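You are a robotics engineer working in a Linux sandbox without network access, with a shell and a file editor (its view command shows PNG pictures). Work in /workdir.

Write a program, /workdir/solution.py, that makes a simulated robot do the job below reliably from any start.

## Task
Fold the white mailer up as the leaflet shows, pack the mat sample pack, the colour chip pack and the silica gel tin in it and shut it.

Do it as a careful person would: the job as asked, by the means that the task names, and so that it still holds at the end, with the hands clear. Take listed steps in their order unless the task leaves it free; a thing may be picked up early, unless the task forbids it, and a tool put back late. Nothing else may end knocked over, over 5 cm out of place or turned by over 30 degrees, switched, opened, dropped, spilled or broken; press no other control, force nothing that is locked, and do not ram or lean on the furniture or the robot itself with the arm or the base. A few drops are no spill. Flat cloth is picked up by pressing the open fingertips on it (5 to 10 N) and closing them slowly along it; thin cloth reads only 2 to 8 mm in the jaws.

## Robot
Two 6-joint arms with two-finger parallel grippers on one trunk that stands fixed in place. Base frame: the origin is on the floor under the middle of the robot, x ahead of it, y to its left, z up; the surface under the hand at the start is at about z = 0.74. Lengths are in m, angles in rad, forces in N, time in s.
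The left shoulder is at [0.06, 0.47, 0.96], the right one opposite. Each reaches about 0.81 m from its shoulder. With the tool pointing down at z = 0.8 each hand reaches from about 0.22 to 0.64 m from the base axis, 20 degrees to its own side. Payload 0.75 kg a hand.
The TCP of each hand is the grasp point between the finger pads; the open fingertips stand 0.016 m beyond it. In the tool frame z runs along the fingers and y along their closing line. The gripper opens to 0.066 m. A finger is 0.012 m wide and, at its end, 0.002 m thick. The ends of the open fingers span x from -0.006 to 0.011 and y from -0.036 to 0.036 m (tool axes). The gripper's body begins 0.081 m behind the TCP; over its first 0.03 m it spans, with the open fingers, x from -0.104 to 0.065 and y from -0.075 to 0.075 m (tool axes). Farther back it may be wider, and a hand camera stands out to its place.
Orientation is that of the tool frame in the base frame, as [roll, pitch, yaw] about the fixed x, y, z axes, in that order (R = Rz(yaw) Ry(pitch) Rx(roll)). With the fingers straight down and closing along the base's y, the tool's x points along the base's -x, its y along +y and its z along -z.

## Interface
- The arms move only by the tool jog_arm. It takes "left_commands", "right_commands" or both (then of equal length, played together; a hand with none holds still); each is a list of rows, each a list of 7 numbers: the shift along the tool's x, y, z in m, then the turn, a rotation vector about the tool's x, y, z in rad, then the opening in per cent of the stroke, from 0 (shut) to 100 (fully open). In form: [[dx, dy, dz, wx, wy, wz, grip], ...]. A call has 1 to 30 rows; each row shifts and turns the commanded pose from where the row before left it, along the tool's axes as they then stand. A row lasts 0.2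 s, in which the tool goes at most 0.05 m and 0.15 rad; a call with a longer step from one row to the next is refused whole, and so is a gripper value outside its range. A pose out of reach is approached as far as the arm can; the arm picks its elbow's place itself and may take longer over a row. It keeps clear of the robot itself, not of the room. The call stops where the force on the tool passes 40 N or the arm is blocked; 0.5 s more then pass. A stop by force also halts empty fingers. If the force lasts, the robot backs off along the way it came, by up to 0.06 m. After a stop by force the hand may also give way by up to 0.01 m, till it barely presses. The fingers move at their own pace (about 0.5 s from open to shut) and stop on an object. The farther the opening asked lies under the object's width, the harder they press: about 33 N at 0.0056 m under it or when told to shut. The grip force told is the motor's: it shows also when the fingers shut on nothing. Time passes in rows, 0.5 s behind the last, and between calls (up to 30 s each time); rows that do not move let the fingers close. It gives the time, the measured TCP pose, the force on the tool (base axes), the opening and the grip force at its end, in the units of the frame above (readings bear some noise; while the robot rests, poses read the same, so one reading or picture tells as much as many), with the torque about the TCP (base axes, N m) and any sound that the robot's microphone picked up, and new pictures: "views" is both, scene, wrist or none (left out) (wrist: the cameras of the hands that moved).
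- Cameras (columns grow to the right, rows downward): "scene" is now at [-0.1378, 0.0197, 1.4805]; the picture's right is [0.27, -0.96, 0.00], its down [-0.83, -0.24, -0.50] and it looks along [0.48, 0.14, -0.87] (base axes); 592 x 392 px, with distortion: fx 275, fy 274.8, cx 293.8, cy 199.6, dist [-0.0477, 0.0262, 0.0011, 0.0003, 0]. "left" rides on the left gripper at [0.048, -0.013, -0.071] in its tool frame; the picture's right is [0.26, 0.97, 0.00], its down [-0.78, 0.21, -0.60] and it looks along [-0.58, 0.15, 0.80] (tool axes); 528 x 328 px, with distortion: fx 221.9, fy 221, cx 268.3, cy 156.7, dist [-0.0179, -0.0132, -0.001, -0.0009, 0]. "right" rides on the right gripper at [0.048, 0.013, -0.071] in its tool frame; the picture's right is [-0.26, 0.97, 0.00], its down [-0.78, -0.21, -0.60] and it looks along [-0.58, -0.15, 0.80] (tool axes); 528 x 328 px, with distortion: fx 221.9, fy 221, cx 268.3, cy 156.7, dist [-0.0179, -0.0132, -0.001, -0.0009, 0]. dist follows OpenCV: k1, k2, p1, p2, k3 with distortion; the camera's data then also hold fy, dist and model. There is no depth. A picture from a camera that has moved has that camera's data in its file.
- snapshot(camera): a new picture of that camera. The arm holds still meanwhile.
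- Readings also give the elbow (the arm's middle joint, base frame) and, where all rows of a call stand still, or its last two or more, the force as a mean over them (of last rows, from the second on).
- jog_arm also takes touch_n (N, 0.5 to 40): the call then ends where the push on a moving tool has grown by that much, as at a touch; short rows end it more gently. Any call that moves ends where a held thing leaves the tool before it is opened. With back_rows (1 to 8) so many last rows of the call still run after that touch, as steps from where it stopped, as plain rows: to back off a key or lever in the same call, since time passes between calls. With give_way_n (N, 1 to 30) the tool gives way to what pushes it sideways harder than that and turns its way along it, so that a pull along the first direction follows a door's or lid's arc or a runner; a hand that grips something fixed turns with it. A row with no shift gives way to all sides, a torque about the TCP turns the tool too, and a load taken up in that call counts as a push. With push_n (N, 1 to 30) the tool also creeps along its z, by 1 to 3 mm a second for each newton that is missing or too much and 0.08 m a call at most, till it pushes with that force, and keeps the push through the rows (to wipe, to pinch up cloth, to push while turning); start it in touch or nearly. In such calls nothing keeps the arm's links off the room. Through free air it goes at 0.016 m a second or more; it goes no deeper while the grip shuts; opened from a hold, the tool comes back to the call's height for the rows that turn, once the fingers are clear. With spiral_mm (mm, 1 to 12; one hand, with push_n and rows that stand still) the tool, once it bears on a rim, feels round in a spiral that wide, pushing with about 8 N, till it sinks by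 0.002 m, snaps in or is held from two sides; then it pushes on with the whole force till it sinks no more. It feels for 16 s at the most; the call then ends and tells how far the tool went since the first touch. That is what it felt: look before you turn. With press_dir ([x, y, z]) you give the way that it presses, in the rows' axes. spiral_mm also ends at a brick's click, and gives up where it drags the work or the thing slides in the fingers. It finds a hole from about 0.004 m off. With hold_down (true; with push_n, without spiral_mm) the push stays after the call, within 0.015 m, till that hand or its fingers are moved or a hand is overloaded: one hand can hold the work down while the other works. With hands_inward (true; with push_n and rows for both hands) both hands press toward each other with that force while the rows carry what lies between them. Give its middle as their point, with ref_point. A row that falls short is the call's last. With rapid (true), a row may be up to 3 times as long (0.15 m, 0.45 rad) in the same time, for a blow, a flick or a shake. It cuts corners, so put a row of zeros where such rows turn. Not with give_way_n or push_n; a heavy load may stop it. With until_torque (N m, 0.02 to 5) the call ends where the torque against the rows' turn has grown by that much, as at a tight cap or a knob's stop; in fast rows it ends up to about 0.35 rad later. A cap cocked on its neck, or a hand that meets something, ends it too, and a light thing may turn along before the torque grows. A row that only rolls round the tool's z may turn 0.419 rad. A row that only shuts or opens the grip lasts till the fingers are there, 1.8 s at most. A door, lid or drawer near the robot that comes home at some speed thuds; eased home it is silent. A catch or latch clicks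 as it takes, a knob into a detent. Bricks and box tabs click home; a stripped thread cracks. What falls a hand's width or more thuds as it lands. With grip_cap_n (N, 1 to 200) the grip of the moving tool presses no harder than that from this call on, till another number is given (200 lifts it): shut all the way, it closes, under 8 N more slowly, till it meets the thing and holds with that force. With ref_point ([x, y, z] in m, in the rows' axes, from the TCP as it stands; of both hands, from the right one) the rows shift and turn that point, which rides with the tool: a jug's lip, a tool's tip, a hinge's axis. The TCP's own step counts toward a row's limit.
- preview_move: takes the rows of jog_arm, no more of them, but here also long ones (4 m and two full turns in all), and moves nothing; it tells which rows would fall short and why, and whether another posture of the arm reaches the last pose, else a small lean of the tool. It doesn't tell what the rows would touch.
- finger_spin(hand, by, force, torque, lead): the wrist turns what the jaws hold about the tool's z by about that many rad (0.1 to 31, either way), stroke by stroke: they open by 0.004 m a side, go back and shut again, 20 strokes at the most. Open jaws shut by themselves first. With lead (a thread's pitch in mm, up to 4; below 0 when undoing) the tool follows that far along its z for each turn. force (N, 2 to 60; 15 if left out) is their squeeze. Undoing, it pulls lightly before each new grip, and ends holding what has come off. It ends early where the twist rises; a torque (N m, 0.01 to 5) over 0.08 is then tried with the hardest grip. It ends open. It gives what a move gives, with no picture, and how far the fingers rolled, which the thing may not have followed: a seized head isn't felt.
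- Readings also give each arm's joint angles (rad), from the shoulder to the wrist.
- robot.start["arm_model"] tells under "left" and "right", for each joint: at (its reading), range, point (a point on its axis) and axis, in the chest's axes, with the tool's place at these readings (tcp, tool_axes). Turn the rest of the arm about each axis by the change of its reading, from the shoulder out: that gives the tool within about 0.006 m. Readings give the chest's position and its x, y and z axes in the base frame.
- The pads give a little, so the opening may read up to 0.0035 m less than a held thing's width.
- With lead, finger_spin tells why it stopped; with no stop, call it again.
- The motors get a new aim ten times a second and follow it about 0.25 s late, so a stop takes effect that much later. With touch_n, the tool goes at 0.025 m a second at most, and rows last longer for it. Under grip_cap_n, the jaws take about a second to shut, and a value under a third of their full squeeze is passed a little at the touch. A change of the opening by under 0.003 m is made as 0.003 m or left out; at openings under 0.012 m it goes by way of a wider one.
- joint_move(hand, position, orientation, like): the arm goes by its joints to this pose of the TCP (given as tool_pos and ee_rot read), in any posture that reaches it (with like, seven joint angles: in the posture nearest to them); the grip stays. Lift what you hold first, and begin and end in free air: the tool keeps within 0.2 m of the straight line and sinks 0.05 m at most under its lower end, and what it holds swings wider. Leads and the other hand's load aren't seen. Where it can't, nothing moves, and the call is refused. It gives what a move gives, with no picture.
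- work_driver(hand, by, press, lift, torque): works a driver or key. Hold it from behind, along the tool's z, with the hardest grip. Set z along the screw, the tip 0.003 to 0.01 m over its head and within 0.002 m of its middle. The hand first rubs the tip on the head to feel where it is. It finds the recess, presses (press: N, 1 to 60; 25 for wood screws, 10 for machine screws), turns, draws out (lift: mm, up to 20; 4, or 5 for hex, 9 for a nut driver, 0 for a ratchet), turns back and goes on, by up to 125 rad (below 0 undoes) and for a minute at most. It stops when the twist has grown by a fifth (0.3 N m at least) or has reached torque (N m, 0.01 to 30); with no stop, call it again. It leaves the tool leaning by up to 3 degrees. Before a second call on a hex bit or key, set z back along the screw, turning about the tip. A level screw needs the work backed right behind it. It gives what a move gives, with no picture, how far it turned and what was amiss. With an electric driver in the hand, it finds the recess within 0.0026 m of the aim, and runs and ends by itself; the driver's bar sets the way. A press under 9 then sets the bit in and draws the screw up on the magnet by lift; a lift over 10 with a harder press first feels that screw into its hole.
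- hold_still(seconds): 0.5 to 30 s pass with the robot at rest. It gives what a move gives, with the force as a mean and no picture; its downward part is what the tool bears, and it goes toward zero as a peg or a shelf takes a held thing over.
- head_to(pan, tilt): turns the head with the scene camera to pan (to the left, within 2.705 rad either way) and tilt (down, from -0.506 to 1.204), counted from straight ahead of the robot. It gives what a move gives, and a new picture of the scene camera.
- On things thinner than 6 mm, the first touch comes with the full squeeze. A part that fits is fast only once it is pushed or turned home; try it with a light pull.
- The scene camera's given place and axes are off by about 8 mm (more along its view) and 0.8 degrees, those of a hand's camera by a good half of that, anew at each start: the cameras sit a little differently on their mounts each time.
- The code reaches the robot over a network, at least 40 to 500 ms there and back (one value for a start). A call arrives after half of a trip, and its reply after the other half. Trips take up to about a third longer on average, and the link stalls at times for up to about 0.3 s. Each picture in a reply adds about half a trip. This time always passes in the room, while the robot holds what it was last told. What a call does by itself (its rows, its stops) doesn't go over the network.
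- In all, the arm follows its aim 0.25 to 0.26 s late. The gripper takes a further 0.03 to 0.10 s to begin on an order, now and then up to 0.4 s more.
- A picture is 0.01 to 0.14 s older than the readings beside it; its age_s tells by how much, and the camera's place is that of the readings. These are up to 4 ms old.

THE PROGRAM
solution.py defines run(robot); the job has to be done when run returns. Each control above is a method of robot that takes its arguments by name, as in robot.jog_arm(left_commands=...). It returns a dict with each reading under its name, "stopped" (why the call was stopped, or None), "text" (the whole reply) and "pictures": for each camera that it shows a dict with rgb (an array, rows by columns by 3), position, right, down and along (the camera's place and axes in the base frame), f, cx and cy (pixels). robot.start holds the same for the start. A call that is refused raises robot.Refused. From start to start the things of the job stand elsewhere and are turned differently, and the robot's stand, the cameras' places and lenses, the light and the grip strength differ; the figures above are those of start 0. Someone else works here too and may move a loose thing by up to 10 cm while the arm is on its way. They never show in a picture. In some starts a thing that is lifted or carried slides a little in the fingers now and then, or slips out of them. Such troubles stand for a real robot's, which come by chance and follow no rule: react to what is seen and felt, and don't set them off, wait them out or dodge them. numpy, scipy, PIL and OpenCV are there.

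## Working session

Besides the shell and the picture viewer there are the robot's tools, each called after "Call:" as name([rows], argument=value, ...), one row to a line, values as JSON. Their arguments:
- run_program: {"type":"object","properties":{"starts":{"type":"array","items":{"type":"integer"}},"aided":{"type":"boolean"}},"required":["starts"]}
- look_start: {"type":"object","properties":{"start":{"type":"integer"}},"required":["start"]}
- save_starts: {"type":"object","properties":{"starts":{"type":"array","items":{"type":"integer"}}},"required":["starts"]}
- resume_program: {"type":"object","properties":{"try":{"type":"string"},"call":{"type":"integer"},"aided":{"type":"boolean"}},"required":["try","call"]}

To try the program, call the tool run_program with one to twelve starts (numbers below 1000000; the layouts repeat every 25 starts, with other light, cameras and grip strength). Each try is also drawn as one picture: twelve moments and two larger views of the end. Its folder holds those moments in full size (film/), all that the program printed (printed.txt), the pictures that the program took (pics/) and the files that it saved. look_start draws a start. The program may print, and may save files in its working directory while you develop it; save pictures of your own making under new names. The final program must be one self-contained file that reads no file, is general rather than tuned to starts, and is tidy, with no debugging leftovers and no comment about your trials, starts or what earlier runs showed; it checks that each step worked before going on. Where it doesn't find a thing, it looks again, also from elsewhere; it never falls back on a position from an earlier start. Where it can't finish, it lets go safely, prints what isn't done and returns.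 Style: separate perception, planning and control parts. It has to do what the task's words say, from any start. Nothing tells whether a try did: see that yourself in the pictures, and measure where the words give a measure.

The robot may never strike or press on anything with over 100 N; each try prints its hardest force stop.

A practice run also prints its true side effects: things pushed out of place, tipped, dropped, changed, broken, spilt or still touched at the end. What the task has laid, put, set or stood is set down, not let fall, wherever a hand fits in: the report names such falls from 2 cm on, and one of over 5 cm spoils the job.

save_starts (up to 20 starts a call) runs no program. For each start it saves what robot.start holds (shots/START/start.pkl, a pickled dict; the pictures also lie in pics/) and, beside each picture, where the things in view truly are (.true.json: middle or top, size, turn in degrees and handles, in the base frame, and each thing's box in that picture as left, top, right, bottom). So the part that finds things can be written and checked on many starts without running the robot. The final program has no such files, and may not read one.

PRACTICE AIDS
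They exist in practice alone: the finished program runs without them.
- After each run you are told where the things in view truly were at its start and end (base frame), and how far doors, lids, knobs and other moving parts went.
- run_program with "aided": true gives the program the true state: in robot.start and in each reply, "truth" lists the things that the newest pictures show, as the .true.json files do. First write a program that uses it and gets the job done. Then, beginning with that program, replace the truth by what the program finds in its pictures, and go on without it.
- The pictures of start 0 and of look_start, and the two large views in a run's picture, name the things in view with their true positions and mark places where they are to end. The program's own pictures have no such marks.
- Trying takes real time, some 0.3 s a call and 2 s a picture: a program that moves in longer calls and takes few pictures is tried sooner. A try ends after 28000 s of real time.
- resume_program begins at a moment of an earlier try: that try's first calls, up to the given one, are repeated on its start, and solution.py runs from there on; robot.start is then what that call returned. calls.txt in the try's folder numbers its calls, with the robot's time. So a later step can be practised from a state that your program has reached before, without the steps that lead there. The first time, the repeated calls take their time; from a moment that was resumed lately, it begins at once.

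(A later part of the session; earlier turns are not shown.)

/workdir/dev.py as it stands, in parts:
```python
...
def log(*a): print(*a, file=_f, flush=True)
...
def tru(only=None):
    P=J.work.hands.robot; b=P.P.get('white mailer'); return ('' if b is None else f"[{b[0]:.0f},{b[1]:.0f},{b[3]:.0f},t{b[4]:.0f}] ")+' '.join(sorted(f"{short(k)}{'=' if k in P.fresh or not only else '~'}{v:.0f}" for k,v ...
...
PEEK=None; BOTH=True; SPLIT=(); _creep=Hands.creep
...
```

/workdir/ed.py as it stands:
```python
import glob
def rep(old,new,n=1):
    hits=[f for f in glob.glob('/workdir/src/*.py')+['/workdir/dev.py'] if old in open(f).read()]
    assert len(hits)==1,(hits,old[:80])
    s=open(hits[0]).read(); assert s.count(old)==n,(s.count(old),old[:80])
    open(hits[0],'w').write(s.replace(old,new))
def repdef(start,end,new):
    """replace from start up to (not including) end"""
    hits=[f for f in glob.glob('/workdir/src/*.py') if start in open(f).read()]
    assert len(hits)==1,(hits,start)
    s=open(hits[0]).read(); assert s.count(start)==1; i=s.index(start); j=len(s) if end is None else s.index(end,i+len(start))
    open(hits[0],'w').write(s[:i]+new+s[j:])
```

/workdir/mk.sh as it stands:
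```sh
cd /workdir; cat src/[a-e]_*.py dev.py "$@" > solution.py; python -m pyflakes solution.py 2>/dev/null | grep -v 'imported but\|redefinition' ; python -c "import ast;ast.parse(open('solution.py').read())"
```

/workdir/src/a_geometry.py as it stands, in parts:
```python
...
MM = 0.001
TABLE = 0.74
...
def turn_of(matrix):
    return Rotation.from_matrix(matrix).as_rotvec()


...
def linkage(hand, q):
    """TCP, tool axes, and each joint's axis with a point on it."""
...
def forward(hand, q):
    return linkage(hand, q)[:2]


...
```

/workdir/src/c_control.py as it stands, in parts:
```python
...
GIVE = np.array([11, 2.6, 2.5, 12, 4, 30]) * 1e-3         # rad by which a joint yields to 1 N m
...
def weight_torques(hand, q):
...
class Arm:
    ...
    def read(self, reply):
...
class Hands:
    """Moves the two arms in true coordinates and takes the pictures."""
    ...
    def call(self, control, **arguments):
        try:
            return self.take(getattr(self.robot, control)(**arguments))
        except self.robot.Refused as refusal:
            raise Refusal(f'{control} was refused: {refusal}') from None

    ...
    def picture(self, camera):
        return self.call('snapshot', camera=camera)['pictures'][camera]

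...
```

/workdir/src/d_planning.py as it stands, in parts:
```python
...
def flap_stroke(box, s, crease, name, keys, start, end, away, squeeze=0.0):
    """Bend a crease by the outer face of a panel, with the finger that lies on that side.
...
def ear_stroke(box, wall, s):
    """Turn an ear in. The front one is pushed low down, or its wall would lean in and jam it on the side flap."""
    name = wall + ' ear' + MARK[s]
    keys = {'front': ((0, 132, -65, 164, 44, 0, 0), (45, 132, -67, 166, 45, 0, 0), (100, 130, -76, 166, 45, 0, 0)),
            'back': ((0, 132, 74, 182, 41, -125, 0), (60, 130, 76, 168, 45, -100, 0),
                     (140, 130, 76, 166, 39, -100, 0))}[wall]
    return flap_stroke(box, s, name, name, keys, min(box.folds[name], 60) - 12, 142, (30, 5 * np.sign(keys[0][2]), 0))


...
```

```bash
cd /workdir; python - <<'E'
from ed import *
rep('''    return flap_stroke(box, s, name, name, keys, min(box.folds[name], 60) - 12, 142, (30, 5 * np.sign(keys[0][2]), 0))
''','''    stroke = flap_stroke(box, s, name, name, keys, min(box.folds[name], 60) - 12, 142, (30, 5 * np.sign(keys[0][2]), 0))
    for goal in stroke.goals:       # the ear of a wall that leans out hangs low
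        goal.tip[2] = max(goal.tip[2], TABLE + 12 * MM)
    return stroke
''')
E
grep -v "^   !" runs/124_start115/log.txt | cut -c1-330 | tail -30 | head -14; for s in 116 118; do grep -h "shut lid\|bend tuck" runs/124_start$s/log.txt; done; grep -h "shut lid\|bend tuck" runs/11[78]_*/log.txt runs/124_start1{01,03,07,12,17,19,20,22}/log.txt | cut -c1-150
```

```text
783 raise right side wall 52s:  [421,-1,-87,t0] B=88 BE+=86 F=88 FE+=85 i+=18 lid=-35 o+=50 w+=6 | d(-4,2,0)  431/929 pk18,8
821 lock right side wall 61s:  [424,3,-87,t0] B=89 F=89 lid=-34 w+=6 | d(-3,3,0)  450/836 pk18,22
   inbox 905 mat s (array([1, 0, 3]), 0) true (array([ 3,  3, 11]), 0, np.float64(0.0))
884 pack mat sample pack 19s: true[425   2 751  93   0] pk3,6
   inbox 930 colou (array([-1,  2, 19]), 0) true (array([ 3,  4, 27]), 0, np.float64(0.0))
905 pack colour chip pack 27s: true[426   2 767  94   0] pk7,3
   inbox 956 silic (array([-3,  2, 35]), 0) true (array([ 2,  4, 43]), 0, np.float64(0.0))
930 pack silica gel tin 20s: true[426   3 783  94   0] pk9,1
956 set lid upright 45s:  [423,1,-87,t0] B=91 F=89 w+=6 | d(-1,2,1) w+:11 412/896 pk22,7
983 turn wings in 58s:  [424,4,-87,t0] B=91 F=90 lid=37 w+=87 w-=87 | d(-1,1,0) w+:93 405/875 pk7,7
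1013 bend tuck flap 46s:  [424,3,-87,t0] B=91 F=90 lid=35 tuck=53 w+=87 w-=87 | d(-1,1,-0)  492/899 pk22,6
1042 shut lid 68s:  [425,2,-86,t0] B=91 F=90 lid=53 tuck=73 w+=88 w-=88 | d(-3,2,-0)  434/700 pk23,9
1100 shut lid 67s:  [429,0,-85,t0] B=91 F=91 lid=64 tuck=61 w+=88 w-=88 | d(-1,2,0)  470/753 pk22,19
   MOVED 1181 white  [423.   3. 741. -87.   0.] -> [432.   0. 741. -83.   0.]
1103 bend tuck flap 45s:  [420,-12,-89,t0] B=91 F=90 lid=38 tuck=53 w+=87 w-=87 | d(-7,2,0)  636/950 pk21,6
1131 shut lid 62s:  [421,-14,-88,t0] B=91 F=89 lid=49 tuck=68 w+=88 w-=88 | d(-4,3,-0) w+:93 603/817 pk22,8
1188 shut lid 58s:  [421,-15,-88,t0] B=91 F=89 lid=89 tuck=90 w+=89 w-=89 | d(-4,2,0)  608/1001 pk21,7
1058 bend tuck flap 43s:  [420,-2,-87,t0] B=90 F=90 lid=40 tuck=52 w+=88 w-=88 | d(1,-6,-1) t+:91 i+:89 i-:89 551/847 pk21,5
1089 shut lid 59s:  [425,-5,-85,t0] B=91 F=90 lid=53 tuck=67 w+=88 w-=88 | d(1,-6,-0) t+:91 i+:89 i-:89 536/734 pk20,7
1145 shut lid 62s:  [425,-7,-84,t0] B=91 F=89 lid=89 tuck=91 w+=89 w-=89 | d(3,-5,-1) t+:91 i+:89 i-:89 648/992 pk22,7
1039 bend tuck flap 48s:  [428,-8,-87,t0] B=91 F=90 lid=38 tuck=53 w+=87 w-=87 | d(-4,-4,-0) i-:89 520/894
1070 shut lid 73s:  [429,-9,-86,t0] B=91 F=90 lid=51 tuck=72 w+=88 w-=88 | d(-3,-5,-1) i-:89 495/739
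1126 shut lid 65s:  [429,-11,-86,t0] B=91 F=89 lid=88 tuck=91 w+=89 w-=89 | d(-2,-4,-1) w-:94 i-:89 656/964
1052 bend tuck flap 47s:  [418,9,-87,t0] B=91 F=90 lid=40 tuck=52 w+=88 w-=88 | d(-1,-2,-0) w+:93 t-:91 i-:89 507/849
1081 shut lid 62s:  [419,8,-86,t0] B=91 F=89 lid=79 tuck=99 w+=89 w-=89 | d(3,-2,-1) t-:91 i-:89 541/898
1011 bend tuck flap 45s:  [430,3,-91,t0] B=90 F=90 lid=38 tuck=53 w+=87 w-=87 | d(-1,-8,-0) i-:89 565/822
1039 shut lid 69s:  [430,2,-90,t0] B=91 F=89 lid=77 tuck=100 w+=89 w-=89 | d(1,-7,-1) i-:89 563/870
996 bend tuck flap 46s:  [419,-10,-90,t0] B=91 F=90 lid=40 tuck=53 w+=88 w-=88 | d(-3,-3,-0)  629/887
1024 shut lid 71s:  [418,-11,-90,t0] B=91 F=89 lid=88 tuck=92 w+=89 w-=89 | d(2,-3,-0)  579/971
1036 bend tuck flap 45s:  [428,-3,-88,t0] B=91 F=90 lid=39 tuck=53 w+=88 w-=88 | d(-5,-2,-0)  585/919
1064 shut lid 39s:  [433,-4,-87,t0] B=90 F=90 lid=39 tuck=71 w+=87 w-=87 | d(-10,-1,-1) tuck:53
1115 shut lid 64s:  [431,-6,-87,t0] B=90 F=89 lid=90 tuck=90 w+=89 w-=89 | d(-3,-2,-0) w-:95 641/990
1089 bend tuck flap 44s:  [423,-2,-88,t0] B=91 F=90 lid=39 tuck=53 w+=88 w-=87 | d(1,-1,-0)  619/950
1117 shut lid 63s:  [424,-3,-87,t0] B=91 F=89 lid=77 tuck=100 w+=89 w-=89 | d(5,-1,-1)  643/944
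1083 bend tuck flap 47s:  [405,-7,-91,t0] B=91 F=90 lid=38 tuck=53 w+=87 w-=87 | d(1,3,-0) t+:91 i+:89 t-:91 i-:89 579/868
1111 shut lid 59s:  [405,-8,-91,t0] B=91 F=89 lid=91 tuck=88 w+=89 w-=89 | d(3,3,-0) lid:85 t+:91 i+:89 t-:91 i-:89 576/912
1005 bend tuck flap 46s:  [417,-10,-93,t0] B=91 F=90 lid=39 tuck=52 w+=88 w-=88 | d(-3,1,-0) i-:89 591/871
1034 shut lid 69s:  [417,-11,-93,t0] B=91 F=90 lid=76 tuck=101 w+=89 w-=89 | d(1,1,0) i-:89 620/934
1093 bend tuck flap 45s:  [420,-9,-90,t0] B=91 F=90 lid=39 tuck=54 w+=88 w-=87 | d(-8,2,-1)  594/849
1123 shut lid 73s:  [420,-11,-90,t0] B=91 F=89 lid=78 tuck=99 w+=89 w-=89 | d(-5,3,-1)  640/934
1161 bend tuck flap 42s:  [439,0,-86,t0] B=90 F=90 lid=41 tuck=53 w+=88 w-=88 | d(-9,-7,-1) t+:91 i+:89 i-:89 519/877
1189 shut lid 65s:  [440,-1,-86,t0] B=91 F=89 lid=75 tuck=101 w+=89 w-=89 | d(-6,-7,-0) t+:91 i+:89 i-:89 592/928
975 bend tuck flap 42s:  [417,-2,-88,t0] B=91 F=90 lid=39 tuck=54 w+=88 w-=88 | d(-2,5,1) i-:89 538/863
1003 shut lid 59s:  [417,-3,-88,t0] B=91 F=89 lid=91 tuck=88 w+=89 w-=89 | d(0,6,2) i-:89 621/976
979 bend tuck flap 44s:  [410,-2,-92,t0] B=91 F=90 lid=39 tuck=51 w+=88 w-=88 | d(-5,-0,-0) i-:89 539/825
1007 shut lid 65s:  [411,-3,-92,t0] B=91 F=89 lid=79 tuck=98 w+=89 w-=89 | d(-2,0,-0) i-:89 513/836
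1114 bend tuck flap 43s:  [427,-4,-89,t0] B=90 F=90 lid=38 tuck=52 w+=87 w-=87 | d(-5,4,0)  523/870
1142 shut lid 59s:  [428,-6,-88,t0] B=90 F=89 lid=87 tuck=92 w+=89 w-=89 | d(-3,5,0) w-:95 535/939
999 bend tuck flap 41s:  [411,-2,-88,t0] B=90 F=90 lid=37 tuck=52 w+=87 w-=87 | d(3,-3,-0)  657/1000
1027 shut lid 58s:  [411,-3,-88,t0] B=90 F=89 lid=86 tuck=94 w+=89 w-=89 | d(6,-2,0)  601/928
1104 bend tuck flap 44s:  [425,-10,-86,t0] B=91 F=90 lid=39 tuck=55 w+=88 w-=87 | d(-1,-1,-0)  566/885
1132 shut lid 59s:  [424,-11,-86,t0] B=91 F=89 lid=89 tuck=91 w+=89 w-=89 | d(2,-1,0)  676/985
983 bend tuck flap 40s:  [412,0,-88,t0] B=91 F=90 lid=40 tuck=52 w+=88 w-=88 | d(6,-2,-1)  598/890
1011 shut lid 63s:  [412,-1,-88,t0] B=91 F=89 lid=87 tuck=92 w+=89 w-=89 | d(10,-2,-0)  592/931
1044 bend tuck flap 40s:  [412,-1,-91,t0] B=91 F=90 lid=39 tuck=52 w+=88 w-=88 | d(-4,-4,0)  571/852
1072 shut lid 64s:  [411,-2,-90,t0] B=91 F=89 lid=79 tuck=99 w+=89 w-=89 | d(-0,-4,-1)  615/930
1049 bend tuck flap 45s:  [417,-5,-91,t0] B=90 F=90 lid=39 tuck=54 w+=87 w-=87 | d(1,-1,-1)  587/843
1077 shut lid 71s:  [417,-6,-91,t0] B=91 F=89 lid=90 tuck=89 w+=89 w-=89 | d(3,-1,-1)  636/998
1122 bend tuck flap 45s:  [419,-17,-94,t0] B=91 F=90 lid=38 tuck=54 w+=88 w-=87 | d(-6,2,0) i+:89 615/893
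1153 shut lid 59s:  [419,-18,-94,t0] B=91 F=89 lid=88 tuck=92 w+=89 w-=89 | d(-4,2,0) i+:89 613/954
985 bend tuck flap 43s:  [417,-2,-89,t0] B=91 F=90 lid=39 tuck=54 w+=88 w-=87 | d(0,-5,-0)  611/906
1016 shut lid 57s:  [416,-2,-89,t0] B=91 F=90 lid=86 tuck=93 w+=89 w-=89 | d(6,-5,-0) tuck:82 647/968
1017 bend tuck flap 48s:  [422,3,-88,t0] B=91 F=90 lid=38 tuck=54 w+=87 w-=87 | d(-4,-0,-1)  612/894
1045 shut lid 67s:  [421,3,-88,t0] B=91 F=89 lid=77 tuck=100 w+=89 w-=89 | d(0,-0,-0)  638/924
1073 bend tuck flap 44s:  [413,-3,-90,t0] B=91 F=90 lid=40 tuck=53 w+=88 w-=88 | d(2,-3,-0)  600/882
1101 shut lid 65s:  [413,-4,-90,t0] B=91 F=89 lid=75 tuck=101 w+=89 w-=89 | d(5,-2,0)  583/913
1174 bend tuck flap 42s:  [425,-5,-89,t0] B=90 F=90 lid=38 tuck=54 w+=87 w-=87 | d(-4,-3,-0)  584/860 pk22,5
1201 shut lid 56s:  [425,-6,-89,t0] B=90 F=89 lid=87 tuck=92 w+=89 w-=89 | d(-1,-2,0)  580/922 pk21,9
1029 bend tuck flap 41s:  [422,-1,-87,t0] B=91 F=90 lid=39 tuck=53 w+=88 w-=88 | d(-0,-3,-0) i-:89 596/911 pk21,7
1057 shut lid 71s:  [422,-2,-86,t0] B=91 F=89 lid=77 tuck=100 w+=89 w-=89 | d(4,-3,-0) i-:89 640/918 pk21,8
1058 bend tuck flap 43s:  [427,10,-89,t0] B=90 F=90 lid=40 tuck=53 w+=88 w-=87 | d(-3,-7,-1) i+:89 639/899 pk17,5
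1089 shut lid 68s:  [428,8,-90,t0] B=90 F=89 lid=88 tuck=92 w+=89 w-=89 | d(0,-6,-1) i+:89 591/947 pk20,9
1103 bend tuck flap 40s:  [420,-8,-90,t0] B=91 F=90 lid=38 tuck=53 w+=87 w-=87 | d(3,-2,-0)  574/890 pk21,6
1132 shut lid 60s:  [421,-10,-89,t0] B=91 F=89 lid=85 tuck=95 w+=89 w-=89 | d(6,-1,-1)  588/925 pk26,7
1197 bend tuck flap 42s:  [428,-17,-87,t0] B=91 F=90 lid=41 tuck=53 w+=88 w-=88 | d(-7,6,-0)  523/877 pk20,5
1228 shut lid 60s:  [428,-18,-87,t0] B=91 F=90 lid=86 tuck=94 w+=89 w-=89 | d(-3,6,1)  663/1037 pk21,8
1017 bend tuck flap 49s:  [426,-7,-89,t0] B=91 F=90 lid=40 tuck=52 w+=88 w-=88 | d(-3,-0,0)  585/884 pk21,5
1045 shut lid 66s:  [427,-7,-87,t0] B=91 F=89 lid=78 tuck=99 w+=89 w-=89 | d(1,-0,-1)  602/925 pk21,7
1137 bend tuck flap 44s:  [423,-9,-90,t0] B=91 F=90 lid=39 tuck=53 w+=88 w-=87 | d(-8,1,-1) i-:89 605/908 pk23,6
1166 shut lid 57s:  [426,-10,-88,t0] B=91 F=89 lid=78 tuck=99 w+=89 w-=89 | d(-5,2,-1) i-:89 576/850 pk21,7
1142 bend tuck flap 39s:  [431,-1,-90,t0] B=90 F=90 lid=40 tuck=54 w+=88 w-=88 | d(-9,-7,-1)  585/839 pk22,6
1170 shut lid 61s:  [431,-3,-90,t0] B=91 F=90 lid=84 tuck=95 w+=89 w-=89 | d(-5,-6,-1) lid:89 w+:84 587/896 pk21,8
```

```bash
cd /workdir; cat > exp.py <<'E'
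STEPS=1; RESUME=[('124_start115',1042),('124_start116',1131),('124_start118',1089)]
TRACE=('shut',); SPLIT=('shut_lid',); PEEK='scene'; ONLY=('lid','tuck','front'); BOTH=False
_w=Hands.wait
def wait(s,t): s.picture('scene'); s.picture('right'); log('wait',tru(ONLY)); _w(s,t)
Hands.wait=wait
E
sh mk.sh exp.py
```

```text
(no output)
```

Call:
resume_program(try="124_start115", call=1042, aided=true)

```text
start 115: the program ran to its end; ended at 2214 s after 61 calls; force stops 0; side effects: none; picture: runs/126_start115/film.png
truly, at the start (base frame, m): white mailer middle [0.388, 0.041, 0.741], turned -66.0 degrees; mat sample pack middle [0.534, -0.23, 0.748], turned -137.0 degrees; white mailer inside top [0.392, 0.043, 0.743], turned -66.0 degrees; colour chip pack middle [0.456, 0.432, 0.748], turned 26.0 degrees; silica gel tin middle [0.631, 0.436, 0.748], turned 129.0 degrees; white mailer front wall middle [0.313, 0.008, 0.741], turned to -0.0 degrees (shut 90.0, open 0.0); white mailer right front ear middle [0.362, -0.1, 0.741], turned to -0.0 degrees (shut 90.0, open 0.0); white mailer right outer wall middle [0.441, -0.076, 0.741], turned to -0.0 degrees (shut 90.0, open 0.0); white mailer right wall top middle [0.455, -0.107, 0.741], turned to 0.0 degrees (shut 90.0, open 0.0); white mailer left inner wall middle [0.308, 0.221, 0.741], turned to 0.0 degrees (shut 90.0, open 0.0); white mailer left front ear middle [0.266, 0.116, 0.741], turned to -0.0 degrees (shut 90.0, open 0.0); white mailer left back ear middle [0.415, 0.183, 0.741], turned to 0.0 degrees (shut 90.0, open 0.0); white mailer left wall top middle [0.322, 0.19, 0.741], turned to 0.0 degrees (shut 90.0, open 0.0); white mailer right inner wall middle [0.469,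 -0.138, 0.741], turned to 0.0 degrees (shut 90.0, open 0.0); white mailer left lid wing middle [0.494, 0.209, 0.741], turned to 0.0 degrees (shut 90.0, open 0.0); white mailer left outer wall middle [0.336, 0.159, 0.741], turned to -0.0 degrees (shut 90.0, open 0.0)
truly, at the end (base frame, m): white mailer middle [0.429, 0.001, 0.741], turned -84.0 degrees; mat sample pack middle [0.43, 0.0, 0.751], turned 96.0 degrees; white mailer left wall top middle [0.419, 0.096, 0.802], turned to 91.2 degrees (shut 90.0, open 0.0); white mailer tuck flap middle [0.38, -0.004, 0.793], turned to 98.8 degrees (shut 90.0, open 0.0); white mailer left lid wing middle [0.417, 0.088, 0.79], turned to 88.7 degrees (shut 90.0, open 0.0); white mailer right wall top middle [0.439, -0.094, 0.802], turned to 91.1 degrees (shut 90.0, open 0.0); white mailer right front ear middle [0.409, -0.097, 0.771], turned to 89.4 degrees (shut 90.0, open 0.0); white mailer right lid wing middle [0.435, -0.086, 0.79], turned to 88.7 degrees (shut 90.0, open 0.0); white mailer front wall middle [0.376, -0.005, 0.772], turned to 89.1 degrees (shut 90.0, open 0.0); white mailer left outer wall middle [0.419, 0.099, 0.772], turned to 89.5 degrees (shut 90.0, open 0.0); white mailer lid middle [0.43, 0.001, 0.812], turned to 78.8 degrees (shut 90.0, open 0.0); white mailer right outer wall middle [0.439, -0.097, 0.772], turned to 89.5 degrees (shut 90.0, open 0.0); white mailer back wall middle [0.481, 0.006, 0.772], turned to 91.0 degrees (shut 90.0, open 0.0)
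truly, parts that move: white mailer front wall turns from 90 (shut) to 0 (open) degrees: -0 at the start, -0 to 143.8 on the way, 89.1 at the end; white mailer right front ear turns from 90 (shut) to 0 (open) degrees: -0 at the start, -20.8 to 141.3 on the way, 89.4 at the end; white mailer right outer wall turns from 90 (shut) to 0 (open) degrees: -0 at the start, -0.2 to 90.4 on the way, 89.5 at the end; white mailer right wall top turns from 90 (shut) to 0 (open) degrees: 0 at the start, 0 to 99.1 on the way, 91.1 at the end; white mailer left inner wall turns from 90 (shut) to 0 (open) degrees: 0 at the start, 0 to 110.8 on the way, 88.2 at the end; white mailer left front ear turns from 90 (shut) to 0 (open) degrees: -0 at the start, -20.8 to 132.1 on the way, 89.5 at the end; white mailer left back ear turns from 90 (shut) to 0 (open) degrees: 0 at the start, -27.6 to 135.7 on the way, 89.5 at the end; white mailer left wall top turns from 90 (shut) to 0 (open) degrees: 0 at the start, -0.8 to 97.6 on the way, 91.2 at the end
```

```bash
cd /workdir; d=$(ls -d runs/* | tail -1); cat $d/log.txt | cut -c1-200; ls $d/pics | tail -20 | grep png
```

```text
    - 1055 [ 10 -18 137] r e[1 2 -1] F[-5 7 1] o60.1 g0.3 [424,3,-87,t0] F=90 lid=36 tuck=60
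    - 1056 [ 10 -19 135] r e[2 1 0] F[-5 6 1] o60.1 g0.5 [424,3,-87,t0] F=90 lid=37 tuck=61
    - 1057 [ 10 -20 133] r e[1 1 0] F[-6 6 1] o57.3 g0.7 [424,3,-87,t0] F=90 lid=37 tuck=66
    - 1058 [ 10 -21 131] r e[1 1 0] F[-5 5 1] o57.3 g0.8 [424,3,-87,t0] F=90 lid=38 tuck=68
    - 1059 [ 10 -21 129] r e[1 0 -1] F[-6 4 1] o57.3 g0.8 [424,2,-87,t0] F=90 lid=40 tuck=69
    - 1060 [ 10 -22 127] r e[1 0 -1] F[-6 5 1] o54.4 g0.4 [424,2,-87,t0] F=90 lid=41 tuck=74
    - 1061 [ 10 -22 125] r e[2 0 -1] F[-5 3 2] o54.6 g0.5 [424,2,-87,t0] F=90 lid=41 tuck=77
    - 1062 [ 10 -22 123] r e[2 0 0] F[-4 2 1] o51.9 g1.5 [424,2,-87,t0] F=90 lid=42 tuck=80
    - 1063 [ 10 -23 120] r e[2 0 0] F[-6 3 1] o51.7 g0.7 [424,2,-87,t0] F=90 lid=43 tuck=83
    - 1064 [ 10 -24 117] r e[2 1 -1] F[-5 2 3] o49.2 g0.7 [424,2,-87,t0] F=90 lid=45 tuck=89
    - 1065 [ 10 -25 114] r e[2 0 -1] F[-4 1 2] o46.6 g0.7 [424,2,-87,t0] F=90 lid=46 tuck=92
    - 1066 [ 10 -25 112] r e[2 0 -1] F[-3 1 2] o46.5 g0.8 [424,2,-87,t0] F=90 lid=47 tuck=94
    - 1067 [ 10 -26 109] r e[2 1 0] F[-5 1 2] o43.8 g0.5 [424,2,-87,t0] F=90 lid=48 tuck=98
    - 1068 [ 10 -26 107] r e[2 1 1] F[-4 1 2] o41.4 g1.0 [424,2,-87,t0] F=90 lid=49 tuck=102
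   ! 1069 stopped in row 2 (right hand): the held thing left the tool; the commanded pose is now the measured one
    - 1071 [ 10 -26 104] r e[2 4 3] F[1 -4 2] o38.9 g1.2 [425,3,-87,t0] F=90 lid=48 tuck=109
    - 1072 [ 10 -26 102] r e[3 9 5] F[-2 0 -1] o37.4 g2.6 [429,1,-84,t0] F=90 lid=48 tuck=112
   ! 1073 stopped in row 2 (right hand): the held thing left the tool; the commanded pose is now the measured one
    - 1075 [ 10 -26  99] r e[3 9 6] F[0 -1 2] o33.0 g1.3 [429,1,-84,t0] F=90 lid=50 tuck=117
   ! 1076 stopped in row 2 (right hand): the held thing left the tool; the commanded pose is now the measured one
    - 1078 [ 10 -26  97] r e[3 10 10] F[-1 -1 2] o32.7 g2.9 [429,1,-84,t0] F=90 lid=48 tuck=120
    - 1079 [ 10 -28  92] r e[3 11 13] F[-3 0 3] o32.5 g2.0 [429,1,-84,t0] F=90 lid=49 tuck=120
    - 1080 [ 10 -30  88] r e[3 11 13] F[2 -2 4] o32.7 g2.6 [429,1,-84,t0] F=90 lid=52 tuck=120
    - 1081 [ 10 -32  83] r e[3 11 13] F[2 -2 4] o32.7 g2.1 [429,1,-84,t0] F=90 lid=56 tuck=120
    - 1082 [ 10 -38  81] r e[2 8 10] F[1 0 1] o39.3 g0.4 [429,1,-84,t0] F=89 lid=60 tuck=106
    - 1083 [ 10 -43  80] r e[1 7 9] F[3 1 4] o46.0 g2.3 [429,1,-84,t0] F=89 lid=63 tuck=105
    - 1084 [ 10 -45  74] r e[1 7 10] F[1 1 5] o45.6 g1.1 [429,1,-84,t0] F=89 lid=67 tuck=104
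    - 1085 [ 10 -47  67] r e[0 7 11] F[2 0 5] o49.0 g0.3 [429,1,-84,t0] F=89 lid=70 tuck=103
    - 1086 [ 10 -48  61] r e[-1 7 10] F[1 1 5] o49.0 g1.6 [429,1,-84,t0] F=89 lid=75 tuck=101
    - 1087 [ 10 -49  55] r e[-1 6 10] F[1 1 4] o52.4 g1.5 [429,1,-84,t0] F=89 lid=79 tuck=99
wait [429,1,-84,t0] F=89 lid=79 tuck=99
1042 shut lid 73s:  [429,1,-84,t0] B=91 F=89 lid=79 tuck=99 w+=89 w-=89 | d(1,0,-0)  566/903 pk21,9
stop before press the lid home 1103
calls 1103 time 74 cpu 6
1112_right.png
1125_scene.png
1160_scene.png
1161_right.png
1168_right.png
1170_right.png
1172_left.png
1174_left.png
```

```bash
cd /workdir; cat >> exp.py <<'E'
_ck=Hands.check
def check(s,r,m):
    if r['stopped']:
        a=s.arms['right']; p=a.tcp.copy(); c=a.command[0].copy(); f=a.force; s.call('hold_still',seconds=1); log('   stop: meas-cmd',(p-c)*1000,f,'then moved',(a.tcp-p)*1000,a.force)
    _ck(s,r,m)
Hands.check=check
E
sh mk.sh exp.py
```

```text
(no output)
```

Call:
resume_program(try="124_start116", call=1131, aided=true)

```text
start 116: the program ran to its end; ended at 2046 s after 56 calls; force stops 0; side effects: none; picture: runs/127_start116/film.png
truly, at the start (base frame, m): white mailer middle [0.43, -0.067, 0.741], turned 120.0 degrees; mat sample pack middle [0.508, -0.347, 0.748], turned 46.0 degrees; white mailer inside top [0.426, -0.069, 0.743], turned 120.0 degrees; colour chip pack middle [0.353, 0.383, 0.748], turned -41.0 degrees; silica gel tin middle [0.471, 0.176, 0.748], turned -32.0 degrees; white mailer left back ear middle [0.419, -0.21, 0.741], turned to 0.0 degrees (shut 90.0, open 0.0); white mailer right inner wall middle [0.331, 0.103, 0.741], turned to 0.0 degrees (shut 90.0, open 0.0); white mailer back wall middle [0.358, -0.108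, 0.741], turned to -0.0 degrees (shut 90.0, open 0.0); white mailer left lid wing middle [0.343, -0.244, 0.741], turned to 0.0 degrees (shut 90.0, open 0.0); white mailer lid middle [0.288, -0.149, 0.741], turned to -0.0 degrees (shut 90.0, open 0.0); white mailer right wall top middle [0.348, 0.074, 0.741], turned to 0.0 degrees (shut 90.0, open 0.0); white mailer right front ear middle [0.441, 0.076, 0.741], turned to -0.0 degrees (shut 90.0, open 0.0); white mailer left outer wall middle [0.495, -0.178, 0.741], turned to -0.0 degrees (shut 90.0, open 0.0); white mailer right outer wall middle [0.365, 0.045, 0.741], turned to -0.0 degrees (shut 90.0, open 0.0); white mailer left wall top middle [0.512, -0.207, 0.741], turned to 0.0 degrees (shut 90.0, open 0.0); white mailer tuck flap middle [0.22, -0.188, 0.741], turned to -0.0 degrees (shut 90.0, open 0.0)
truly, at the end (base frame, m): white mailer left wall top middle [0.419, 0.081, 0.802], turned to 91.2 degrees (shut 90.0, open 0.0); white mailer left front ear middle [0.389, 0.08, 0.771], turned to 89.5 degrees (shut 90.0, open 0.0); white mailer right wall top middle [0.422, -0.11, 0.802], turned to 93.0 degrees (shut 90.0, open 0.0); white mailer right front ear middle [0.392, -0.11, 0.771], turned to 89.5 degrees (shut 90.0, open 0.0); white mailer left lid wing middle [0.42, 0.073, 0.779], turned to 88.9 degrees (shut 90.0, open 0.0); white mailer front wall middle [0.368, -0.015, 0.772], turned to 89.1 degrees (shut 90.0, open 0.0); white mailer tuck flap middle [0.371, -0.015, 0.773], turned to 89.3 degrees (shut 90.0, open 0.0); white mailer left outer wall middle [0.419, 0.084, 0.772], turned to 89.5 degrees (shut 90.0, open 0.0); white mailer left inner wall middle [0.419, 0.077, 0.772], turned to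 88.1 degrees (shut 90.0, open 0.0); white mailer right lid wing middle [0.423, -0.102, 0.779], turned to 88.9 degrees (shut 90.0, open 0.0); white mailer right inner wall middle [0.422, -0.106, 0.772], turned to 86.4 degrees (shut 90.0, open 0.0); white mailer right outer wall middle [0.422, -0.113, 0.772], turned to 89.6 degrees (shut 90.0, open 0.0); white mailer lid middle [0.421, -0.015, 0.801], turned to 90.4 degrees (shut 90.0, open 0.0); white mailer back wall middle [0.473, -0.014, 0.772], turned to 91.2 degrees (shut 90.0, open 0.0)
truly, parts that move: white mailer left back ear turns from 90 (shut) to 0 (open) degrees: 0 at the start, -32.2 to 137.7 on the way, 89.5 at the end; white mailer right inner wall turns from 90 (shut) to 0 (open) degrees: 0 at the start, 0 to 105.8 on the way, 86.4 at the end; white mailer back wall turns from 90 (shut) to 0 (open) degrees: -0 at the start, -0.3 to 149.2 on the way, 91.2 at the end; white mailer left lid wing turns from 90 (shut) to 0 (open) degrees: 0 at the start, 0 to 96.5 on the way, 88.9 at the end; white mailer lid turns from 90 (shut) to 0 (open) degrees: -0 at the start, -61.3 to 90.4 on the way, 90.4 at the end; white mailer right wall top turns from 90 (shut) to 0 (open) degrees: 0 at the start, -0.1 to 98.5 on the way, 93 at the end; white mailer right front ear turns from 90 (shut) to 0 (open) degrees: -0 at the start, -22 to 140.2 on the way, 89.5 at the end; white mailer left outer wall turns from 90 (shut) to 0 (open) degrees: -0 at the start, -0.2 to 91 on the way, 89.5 at the end
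```

```bash
cd /workdir; d=$(ls -d runs/* | tail -1); cat $d/log.txt | cut -c1-150 | tail -32
```

```text
    - 1145 [ 10 -23 132] r e[0 1 0] F[-5 7 0] o59.8 g0.0 [421,-13,-89,t0] F=90 lid=38 tuck=59
    - 1146 [ 10 -23 130] r e[0 1 0] F[-5 5 0] o60.0 g0.0 [421,-13,-89,t0] F=90 lid=39 tuck=61
    - 1147 [ 10 -24 128] r e[0 1 -1] F[-4 4 1] o57.0 g0.3 [421,-13,-89,t0] F=90 lid=40 tuck=65
    - 1148 [ 10 -25 126] r e[1 1 0] F[-5 5 0] o57.0 g0.2 [421,-13,-89,t0] F=90 lid=41 tuck=68
    - 1149 [ 10 -25 124] r e[1 1 -1] F[-4 4 1] o57.1 g0.2 [421,-13,-89,t0] F=90 lid=42 tuck=71
    - 1150 [ 10 -26 122] r e[1 1 -1] F[-5 4 1] o54.3 g0.4 [421,-13,-89,t0] F=90 lid=43 tuck=74
    - 1151 [ 10 -26 120] r e[1 1 0] F[-4 4 1] o54.1 g0.4 [421,-13,-89,t0] F=90 lid=43 tuck=76
    - 1152 [ 10 -26 118] r e[1 0 -1] F[-4 2 0] o51.7 g1.4 [421,-13,-89,t0] F=90 lid=44 tuck=80
    - 1153 [ 10 -26 116] r e[1 1 -1] F[-3 1 0] o51.4 g0.4 [421,-13,-89,t0] F=90 lid=45 tuck=82
    - 1154 [ 10 -27 114] r e[1 1 -1] F[-5 2 1] o48.9 g0.9 [421,-13,-89,t0] F=90 lid=46 tuck=85
    - 1155 [ 10 -27 112] r e[1 1 -1] F[-4 1 2] o48.8 g0.8 [421,-13,-89,t0] F=90 lid=47 tuck=88
    - 1156 [ 10 -27 110] r e[1 1 0] F[-4 1 2] o45.3 g1.2 [421,-13,-89,t0] F=90 lid=48 tuck=91
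    - 1157 [ 10 -26 108] r e[1 1 0] F[-4 0 2] o42.8 g1.5 [421,-13,-89,t0] F=90 lid=49 tuck=95
    - 1158 [ 10 -26 106] r e[1 1 0] F[-3 -1 0] o42.8 g1.2 [421,-13,-89,t0] F=90 lid=51 tuck=97
    - 1159 [ 10 -26 104] r e[2 2 0] F[-4 2 1] o40.4 g2.0 [421,-13,-89,t0] F=90 lid=51 tuck=101
    - 1160 [ 10 -26 102] r e[2 3 2] F[-3 0 2] o37.9 g1.7 [421,-13,-89,t0] F=90 lid=51 tuck=106
    - 1161 [ 10 -26  99] r e[2 3 3] F[0 -3 4] o35.2 g0.7 [421,-13,-89,t0] F=90 lid=53 tuck=110
    - 1162 [ 10 -26  97] r e[2 3 2] F[-1 -2 4] o31.8 g1.3 [421,-13,-89,t0] F=90 lid=56 tuck=114
    - 1163 [ 10 -28  92] r e[2 3 2] F[1 -3 4] o32.3 g2.4 [421,-13,-89,t0] F=90 lid=58 tuck=113
    - 1164 [ 10 -30  88] r e[2 3 2] F[0 -3 5] o32.4 g2.9 [421,-13,-89,t0] F=90 lid=62 tuck=112
    - 1165 [ 10 -32  83] r e[1 3 2] F[0 -2 4] o32.4 g3.5 [421,-13,-89,t0] F=90 lid=65 tuck=111
    - 1166 [ 10 -38  81] r e[2 2 -1] F[1 1 0] o38.9 g0.8 [421,-13,-89,t0] F=90 lid=69 tuck=104
    - 1167 [ 10 -43  80] r e[3 0 -1] F[3 1 2] o46.5 g2.1 [421,-13,-89,t0] F=90 lid=72 tuck=103
    - 1168 [ 10 -45  74] r e[2 1 0] F[1 0 5] o46.2 g0.9 [421,-13,-89,t0] F=90 lid=75 tuck=101
    - 1169 [ 10 -47  67] r e[2 1 -1] F[1 0 4] o49.6 g0.8 [421,-13,-89,t0] F=90 lid=79 tuck=99
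    - 1170 [ 10 -48  61] r e[2 2 0] F[-1 1 4] o49.8 g0.1 [421,-13,-89,t0] F=90 lid=83 tuck=96
    - 1171 [ 10 -49  55] r e[2 2 0] F[0 1 5] o53.2 g0.7 [421,-13,-89,t0] F=89 lid=86 tuck=93
wait [421,-13,-89,t0] F=89 lid=88 tuck=91
1131 shut lid 64s:  [421,-15,-89,t0] B=91 F=89 lid=90 tuck=89 w+=89 w-=89 | d(-4,3,0)  679/1023 pk22,8
stop before press the lid home 1187
calls 1187 time 64 cpu 8
```

```bash
cd /workdir; for d in runs/11[378]_* runs/124_*; do python - $d <<'E'
import sys,re
L=open(sys.argv[1]+'/log.txt').read().split('\n'); n=0; out=[]
for l in L:
    if l.startswith('   !') and 'left the tool' in l: n+=1
    m=re.match(r'(\d+) (.*?) \d+s:',l)
    if m:
        if 'shut lid' in l: out.append(f"{n}:"+''.join(re.findall(r' lid=(\d+)',l)))
        n=0
print(sys.argv[1][5:],*out,end=' | ')
E
done; echo; cat runs/11[378]_*/log.txt runs/124_*/log.txt | python -c "
import sys,re,collections
C=collections.Counter(); T=collections.Counter(); n=0
for l in sys.stdin:
    if l.startswith('   !') and 'left the tool' in l: n+=1
    m=re.match(r'(\d+) (.*?) \d+s:',l)
    if m: T[m.group(2)]+=1; C[m.group(2)]+=n>0; n=0
print({k:(v,T[k]) for k,v in C.items() if v})"
```

```text
113_start10 0:87 | 113_start14 2:77 | 113_start16 0:91 | 113_start18 1:79 | 113_start19 0:80 | 113_start23 0:84 | 113_start25 1:78 | 113_start27 0:85 | 113_start29 0:88 | 113_start30 1:78 | 113_start31 0:90 | 113_start46 0:86 | 117_start51 1:51 0:88 | 117_start53 1:79 | 117_start57 1:77 | 117_start58 0:88 | 117_start59 4:39 0:90 | 117_start61 | 117_start62 1:77 | 117_start63 0:91 | 117_start65 1:76 | 117_start67 | 117_start70 2:78 | 117_start72 1:75 | 118_start74 0:91 | 118_start75 1:79 | 118_start77 0:87 | 118_start79 0:86 | 118_start80 0:89 | 118_start81 0:87 | 118_start85 1:79 | 118_start89 0:90 | 118_start91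 0:88 | 118_start93 0:86 | 118_start94 1:77 | 118_start98 1:75 | 124_start101 0:87 | 124_start103 1:77 | 124_start107 0:88 | 124_start112 0:85 | 124_start113 | 124_start115 2:53 0:64 0:64 0:68 0:67 0:66 | 124_start116 1:49 0:89 | 124_start117 0:86 | 124_start118 1:53 0:89 | 124_start119 1:78 | 124_start120 1:78 | 124_start122 0:84 | 
{'set aside mat sample pack': (1, 46), 'set aside silica gel tin': (1, 39), 'lock right side wall': (2, 51), 'pack mat sample pack': (2, 50), 'pack silica gel tin': (2, 53), 'shut lid': (22, 54), 'set aside colour chip pack': (1, 33)}
```

Call:
resume_program(try="124_start115", call=1042, aided=true)

```text
start 115: the program ran to its end; ended at 2211 s after 63 calls; force stops 0; side effects: none; picture: runs/128_start115/film.png
truly, at the start (base frame, m): white mailer middle [0.388, 0.041, 0.741], turned -66.0 degrees; mat sample pack middle [0.534, -0.23, 0.748], turned -137.0 degrees; white mailer inside top [0.392, 0.043, 0.743], turned -66.0 degrees; colour chip pack middle [0.456, 0.432, 0.748], turned 26.0 degrees; silica gel tin middle [0.631, 0.436, 0.748], turned 129.0 degrees; white mailer front wall middle [0.313, 0.008, 0.741], turned to -0.0 degrees (shut 90.0, open 0.0); white mailer right front ear middle [0.362, -0.1, 0.741], turned to -0.0 degrees (shut 90.0, open 0.0); white mailer right outer wall middle [0.441, -0.076, 0.741], turned to -0.0 degrees (shut 90.0, open 0.0); white mailer right wall top middle [0.455, -0.107, 0.741], turned to 0.0 degrees (shut 90.0, open 0.0); white mailer left inner wall middle [0.308, 0.221, 0.741], turned to 0.0 degrees (shut 90.0, open 0.0); white mailer left front ear middle [0.266, 0.116, 0.741], turned to -0.0 degrees (shut 90.0, open 0.0); white mailer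 left back ear middle [0.415, 0.183, 0.741], turned to 0.0 degrees (shut 90.0, open 0.0); white mailer left wall top middle [0.322, 0.19, 0.741], turned to 0.0 degrees (shut 90.0, open 0.0); white mailer right inner wall middle [0.469, -0.138, 0.741], turned to 0.0 degrees (shut 90.0, open 0.0); white mailer left lid wing middle [0.494, 0.209, 0.741], turned to 0.0 degrees (shut 90.0, open 0.0); white mailer left outer wall middle [0.336, 0.159, 0.741], turned to -0.0 degrees (shut 90.0, open 0.0)
truly, at the end (base frame, m): white mailer middle [0.426, 0.002, 0.741], turned -85.0 degrees; mat sample pack middle [0.427, 0.002, 0.751], turned 95.0 degrees; white mailer tuck flap middle [0.378, -0.002, 0.802], turned to 101.6 degrees (shut 90.0, open 0.0); white mailer left wall top middle [0.418, 0.097, 0.802], turned to 91.2 degrees (shut 90.0, open 0.0); white mailer left lid wing middle [0.415, 0.089, 0.794], turned to 88.6 degrees (shut 90.0, open 0.0); white mailer right wall top middle [0.434, -0.093, 0.802], turned to 91.1 degrees (shut 90.0, open 0.0); white mailer right lid wing middle [0.43, -0.085, 0.794], turned to 88.6 degrees (shut 90.0, open 0.0); white mailer right front ear middle [0.405, -0.095, 0.771], turned to 89.4 degrees (shut 90.0, open 0.0); white mailer front wall middle [0.374, -0.002, 0.772], turned to 89.1 degrees (shut 90.0, open 0.0); white mailer lid middle [0.429, 0.002, 0.816], turned to 74.0 degrees (shut 90.0, open 0.0); white mailer left outer wall middle [0.418, 0.101, 0.772], turned to 89.5 degrees (shut 90.0, open 0.0); white mailer right outer wall middle [0.435, -0.096, 0.772], turned to 89.5 degrees (shut 90.0, open 0.0); white mailer back wall middle [0.478, 0.007, 0.772], turned to 91.0 degrees (shut 90.0, open 0.0)
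truly, parts that move: white mailer front wall turns from 90 (shut) to 0 (open) degrees: -0 at the start, -0 to 89.6 on the way, 89.1 at the end; white mailer right front ear turns from 90 (shut) to 0 (open) degrees: -0 at the start, -0 to 89.5 on the way, 89.4 at the end; white mailer right outer wall turns from 90 (shut) to 0 (open) degrees: -0 at the start, -0 to 89.5 on the way, 89.5 at the end; white mailer right wall top turns from 90 (shut) to 0 (open) degrees: 0 at the start, 0 to 91.2 on the way, 91.1 at the end; white mailer left inner wall turns from 90 (shut) to 0 (open) degrees: 0 at the start, 0 to 88.1 on the way, 88.1 at the end; white mailer left front ear turns from 90 (shut) to 0 (open) degrees: -0 at the start, -0 to -0 on the way, -0 at the end; white mailer left back ear turns from 90 (shut) to 0 (open) degrees: 0 at the start, 0 to 0 on the way, 0 at the end; white mailer left wall top turns from 90 (shut) to 0 (open) degrees: 0 at the start, 0 to 91.3 on the way, 91.2 at the end
```

```bash
cd /workdir; d=$(ls -d runs/* | tail -1); cat $d/log.txt | cut -c1-150 | tail -24
```

```text
    - 1069 [ 10 -24 117] r e[1 2 2] F[-4 2 2] o49.3 g1.0 [424,3,-87,t0] F=90 lid=42 tuck=90
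    - 1070 [ 10 -25 114] r e[1 3 3] F[-3 1 2] o46.6 g0.8 [424,3,-87,t0] F=90 lid=42 tuck=94
    - 1071 [ 10 -25 112] r e[1 4 3] F[-4 1 1] o46.6 g0.6 [424,3,-87,t0] F=90 lid=44 tuck=98
    - 1072 [ 10 -26 109] r e[1 4 2] F[-3 1 1] o43.9 g0.9 [424,3,-87,t0] F=90 lid=46 tuck=102
    - 1073 [ 10 -26 107] r e[1 5 4] F[-4 0 1] o41.3 g0.5 [424,3,-87,t0] F=90 lid=46 tuck=106
   ! 1074 stopped in row 2 (right hand): the held thing left the tool; the commanded pose is now the measured one
   stop: meas-cmd [ -7.6   1.8 -15. ] [-1.3 -1.3 -0.2] then moved [0.4 0.5 0.5] [1.1 1.1 1.9]
    - 1077 [ 10 -26 104] r e[1 7 7] F[0 -2 0] o38.9 g1.0 [425,3,-86,t0] F=90 lid=45 tuck=110
    - 1078 [ 10 -26 102] r e[0 10 9] F[-4 1 0] o38.7 g0.8 [427,3,-85,t0] F=90 lid=44 tuck=113
    - 1079 [ 10 -26  99] r e[0 11 11] F[-2 -1 2] o34.9 g0.3 [427,3,-85,t0] F=90 lid=45 tuck=118
    - 1080 [ 10 -26  97] r e[0 12 15] F[0 -1 2] o31.6 g1.5 [427,3,-85,t0] F=90 lid=45 tuck=122
    - 1081 [ 10 -28  92] r e[0 13 17] F[1 -2 5] o31.5 g0.9 [427,3,-85,t0] F=90 lid=46 tuck=123
    - 1082 [ 10 -30  88] r e[0 12 17] F[2 -3 6] o31.8 g1.2 [427,3,-85,t0] F=90 lid=49 tuck=124
    - 1083 [ 10 -32  83] r e[0 12 18] F[2 -3 4] o31.8 g2.1 [427,3,-85,t0] F=90 lid=52 tuck=124
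    - 1084 [ 10 -38  81] r e[-1 8 12] F[0 1 2] o37.2 g1.6 [427,3,-85,t0] F=90 lid=59 tuck=106
    - 1085 [ 10 -43  80] r e[0 9 13] F[3 1 3] o46.0 g2.6 [427,3,-85,t0] F=89 lid=59 tuck=106
    - 1086 [ 10 -45  74] r e[-2 10 15] F[0 2 5] o45.7 g1.4 [427,3,-85,t0] F=89 lid=61 tuck=105
    - 1087 [ 10 -47  67] r e[-3 9 15] F[2 0 6] o49.2 g1.8 [427,3,-85,t0] F=89 lid=66 tuck=105
    - 1088 [ 10 -48  61] r e[-2 9 14] F[1 0 6] o49.2 g0.7 [427,3,-85,t0] F=89 lid=71 tuck=103
    - 1089 [ 10 -49  55] r e[-4 8 14] F[1 -1 6] o52.5 g0.9 [427,3,-85,t0] F=89 lid=74 tuck=102
wait [427,3,-85,t0] F=89 lid=75 tuck=101
1042 shut lid 64s:  [426,2,-85,t0] B=91 F=89 lid=74 tuck=102 w+=89 w-=89 | d(1,1,0)  571/930 pk20,9
stop before press the lid home 1105
calls 1105 time 64 cpu 6
```

```bash
cd /workdir; cat > exp.py <<'E'
STEPS=2; RESUME=[('124_start115',1013)]
ERR=[]
def felt(a):
    tcp,_,axes,points=linkage(a.hand,a.q)
    effort=-np.cross(axes,tcp-points)@a.force-axes@a.torque
    return forward(a.hand,a.q-GIVE*(weight_torques(a.hand,a.joints)-effort))
_ck=Hands.check
def check(s,r,m):
    for h,a in s.arms.items():
        p,R=felt(a); e=np.r_[(p-a.command[0])*1000,np.degrees(turn_of(R@a.command[1].T)),(a.tcp-a.command[0])*1000,a.force]
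        ERR.append((s.robot.n,h,e))
        if r['stopped']: log('stop',h,e)
    pickle.dump(ERR,open('err.pkl','wb'))
    _ck(s,r,m)
Hands.check=check
E
sh mk.sh exp.py
```

```text
(no output)
```

Call:
resume_program(try="124_start115", call=1013, aided=true)

```text
start 115: the program ran to its end; ended at 2202 s after 84 calls; force stops 0; side effects: none; picture: runs/129_start115/film.png
truly, at the start (base frame, m): white mailer middle [0.388, 0.041, 0.741], turned -66.0 degrees; mat sample pack middle [0.534, -0.23, 0.748], turned -137.0 degrees; white mailer inside top [0.392, 0.043, 0.743], turned -66.0 degrees; colour chip pack middle [0.456, 0.432, 0.748], turned 26.0 degrees; silica gel tin middle [0.631, 0.436, 0.748], turned 129.0 degrees; white mailer front wall middle [0.313, 0.008, 0.741], turned to -0.0 degrees (shut 90.0, open 0.0); white mailer right front ear middle [0.362, -0.1, 0.741], turned to -0.0 degrees (shut 90.0, open 0.0); white mailer right outer wall middle [0.441, -0.076, 0.741], turned to -0.0 degrees (shut 90.0, open 0.0); white mailer right wall top middle [0.455, -0.107, 0.741], turned to 0.0 degrees (shut 90.0, open 0.0); white mailer left inner wall middle [0.308, 0.221, 0.741], turned to 0.0 degrees (shut 90.0, open 0.0); white mailer left front ear middle [0.266, 0.116, 0.741], turned to -0.0 degrees (shut 90.0, open 0.0); white mailer left back ear middle [0.415, 0.183, 0.741], turned to 0.0 degrees (shut 90.0, open 0.0); white mailer left wall top middle [0.322, 0.19, 0.741], turned to 0.0 degrees (shut 90.0, open 0.0); white mailer right inner wall middle [0.469, -0.138, 0.741], turned to 0.0 degrees (shut 90.0, open 0.0); white mailer left lid wing middle [0.494, 0.209, 0.741], turned to 0.0 degrees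 (shut 90.0, open 0.0); white mailer left outer wall middle [0.336, 0.159, 0.741], turned to -0.0 degrees (shut 90.0, open 0.0)
truly, at the end (base frame, m): white mailer middle [0.425, 0.002, 0.741], turned -86.0 degrees; mat sample pack middle [0.425, 0.001, 0.751], turned 94.0 degrees; colour chip pack middle [0.427, 0.001, 0.767], turned 95.0 degrees; white mailer tuck flap middle [0.375, -0.002, 0.849], turned to 74.5 degrees (shut 90.0, open 0.0); white mailer left lid wing middle [0.416, 0.089, 0.816], turned to 88.1 degrees (shut 90.0, open 0.0); white mailer right lid wing middle [0.428, -0.086, 0.816], turned to 88.1 degrees (shut 90.0, open 0.0); white mailer left wall top middle [0.418, 0.097, 0.802], turned to 91.2 degrees (shut 90.0, open 0.0); white mailer right wall top middle [0.431, -0.093, 0.802], turned to 91.1 degrees (shut 90.0, open 0.0); white mailer right front ear middle [0.402, -0.095, 0.771], turned to 89.5 degrees (shut 90.0, open 0.0); white mailer lid middle [0.436, 0.003, 0.834], turned to 51.0 degrees (shut 90.0, open 0.0); white mailer front wall middle [0.372, -0.002, 0.772], turned to 89.7 degrees (shut 90.0, open 0.0); white mailer left outer wall middle [0.418, 0.1, 0.772], turned to 89.5 degrees (shut 90.0, open 0.0); white mailer left inner wall middle [0.418, 0.093, 0.772], turned to 88.2 degrees (shut 90.0, open 0.0); white mailer right outer wall middle [0.432, -0.096, 0.772], turned to 89.5 degrees (shut 90.0, open 0.0); white mailer back wall middle [0.477, 0.005, 0.772], turned to 90.9 degrees (shut 90.0, open 0.0)
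truly, parts that move: white mailer front wall turns from 90 (shut) to 0 (open) degrees: -0 at the start, -0 to 143.8 on the way, 89.7 at the end; white mailer right front ear turns from 90 (shut) to 0 (open) degrees: -0 at the start, -20.8 to 141.3 on the way, 89.5 at the end; white mailer right outer wall turns from 90 (shut) to 0 (open) degrees: -0 at the start, -0.2 to 90.4 on the way, 89.5 at the end; white mailer right wall top turns from 90 (shut) to 0 (open) degrees: 0 at the start, 0 to 99.1 on the way, 91.1 at the end; white mailer left inner wall turns from 90 (shut) to 0 (open) degrees: 0 at the start, 0 to 110.8 on the way, 88.2 at the end; white mailer left front ear turns from 90 (shut) to 0 (open) degrees: -0 at the start, -20.8 to 132.1 on the way, 89.5 at the end; white mailer left back ear turns from 90 (shut) to 0 (open) degrees: 0 at the start, -27.6 to 135.7 on the way, 89.5 at the end; white mailer left wall top turns from 90 (shut) to 0 (open) degrees: 0 at the start, -0.8 to 97.6 on the way, 91.2 at the end
```

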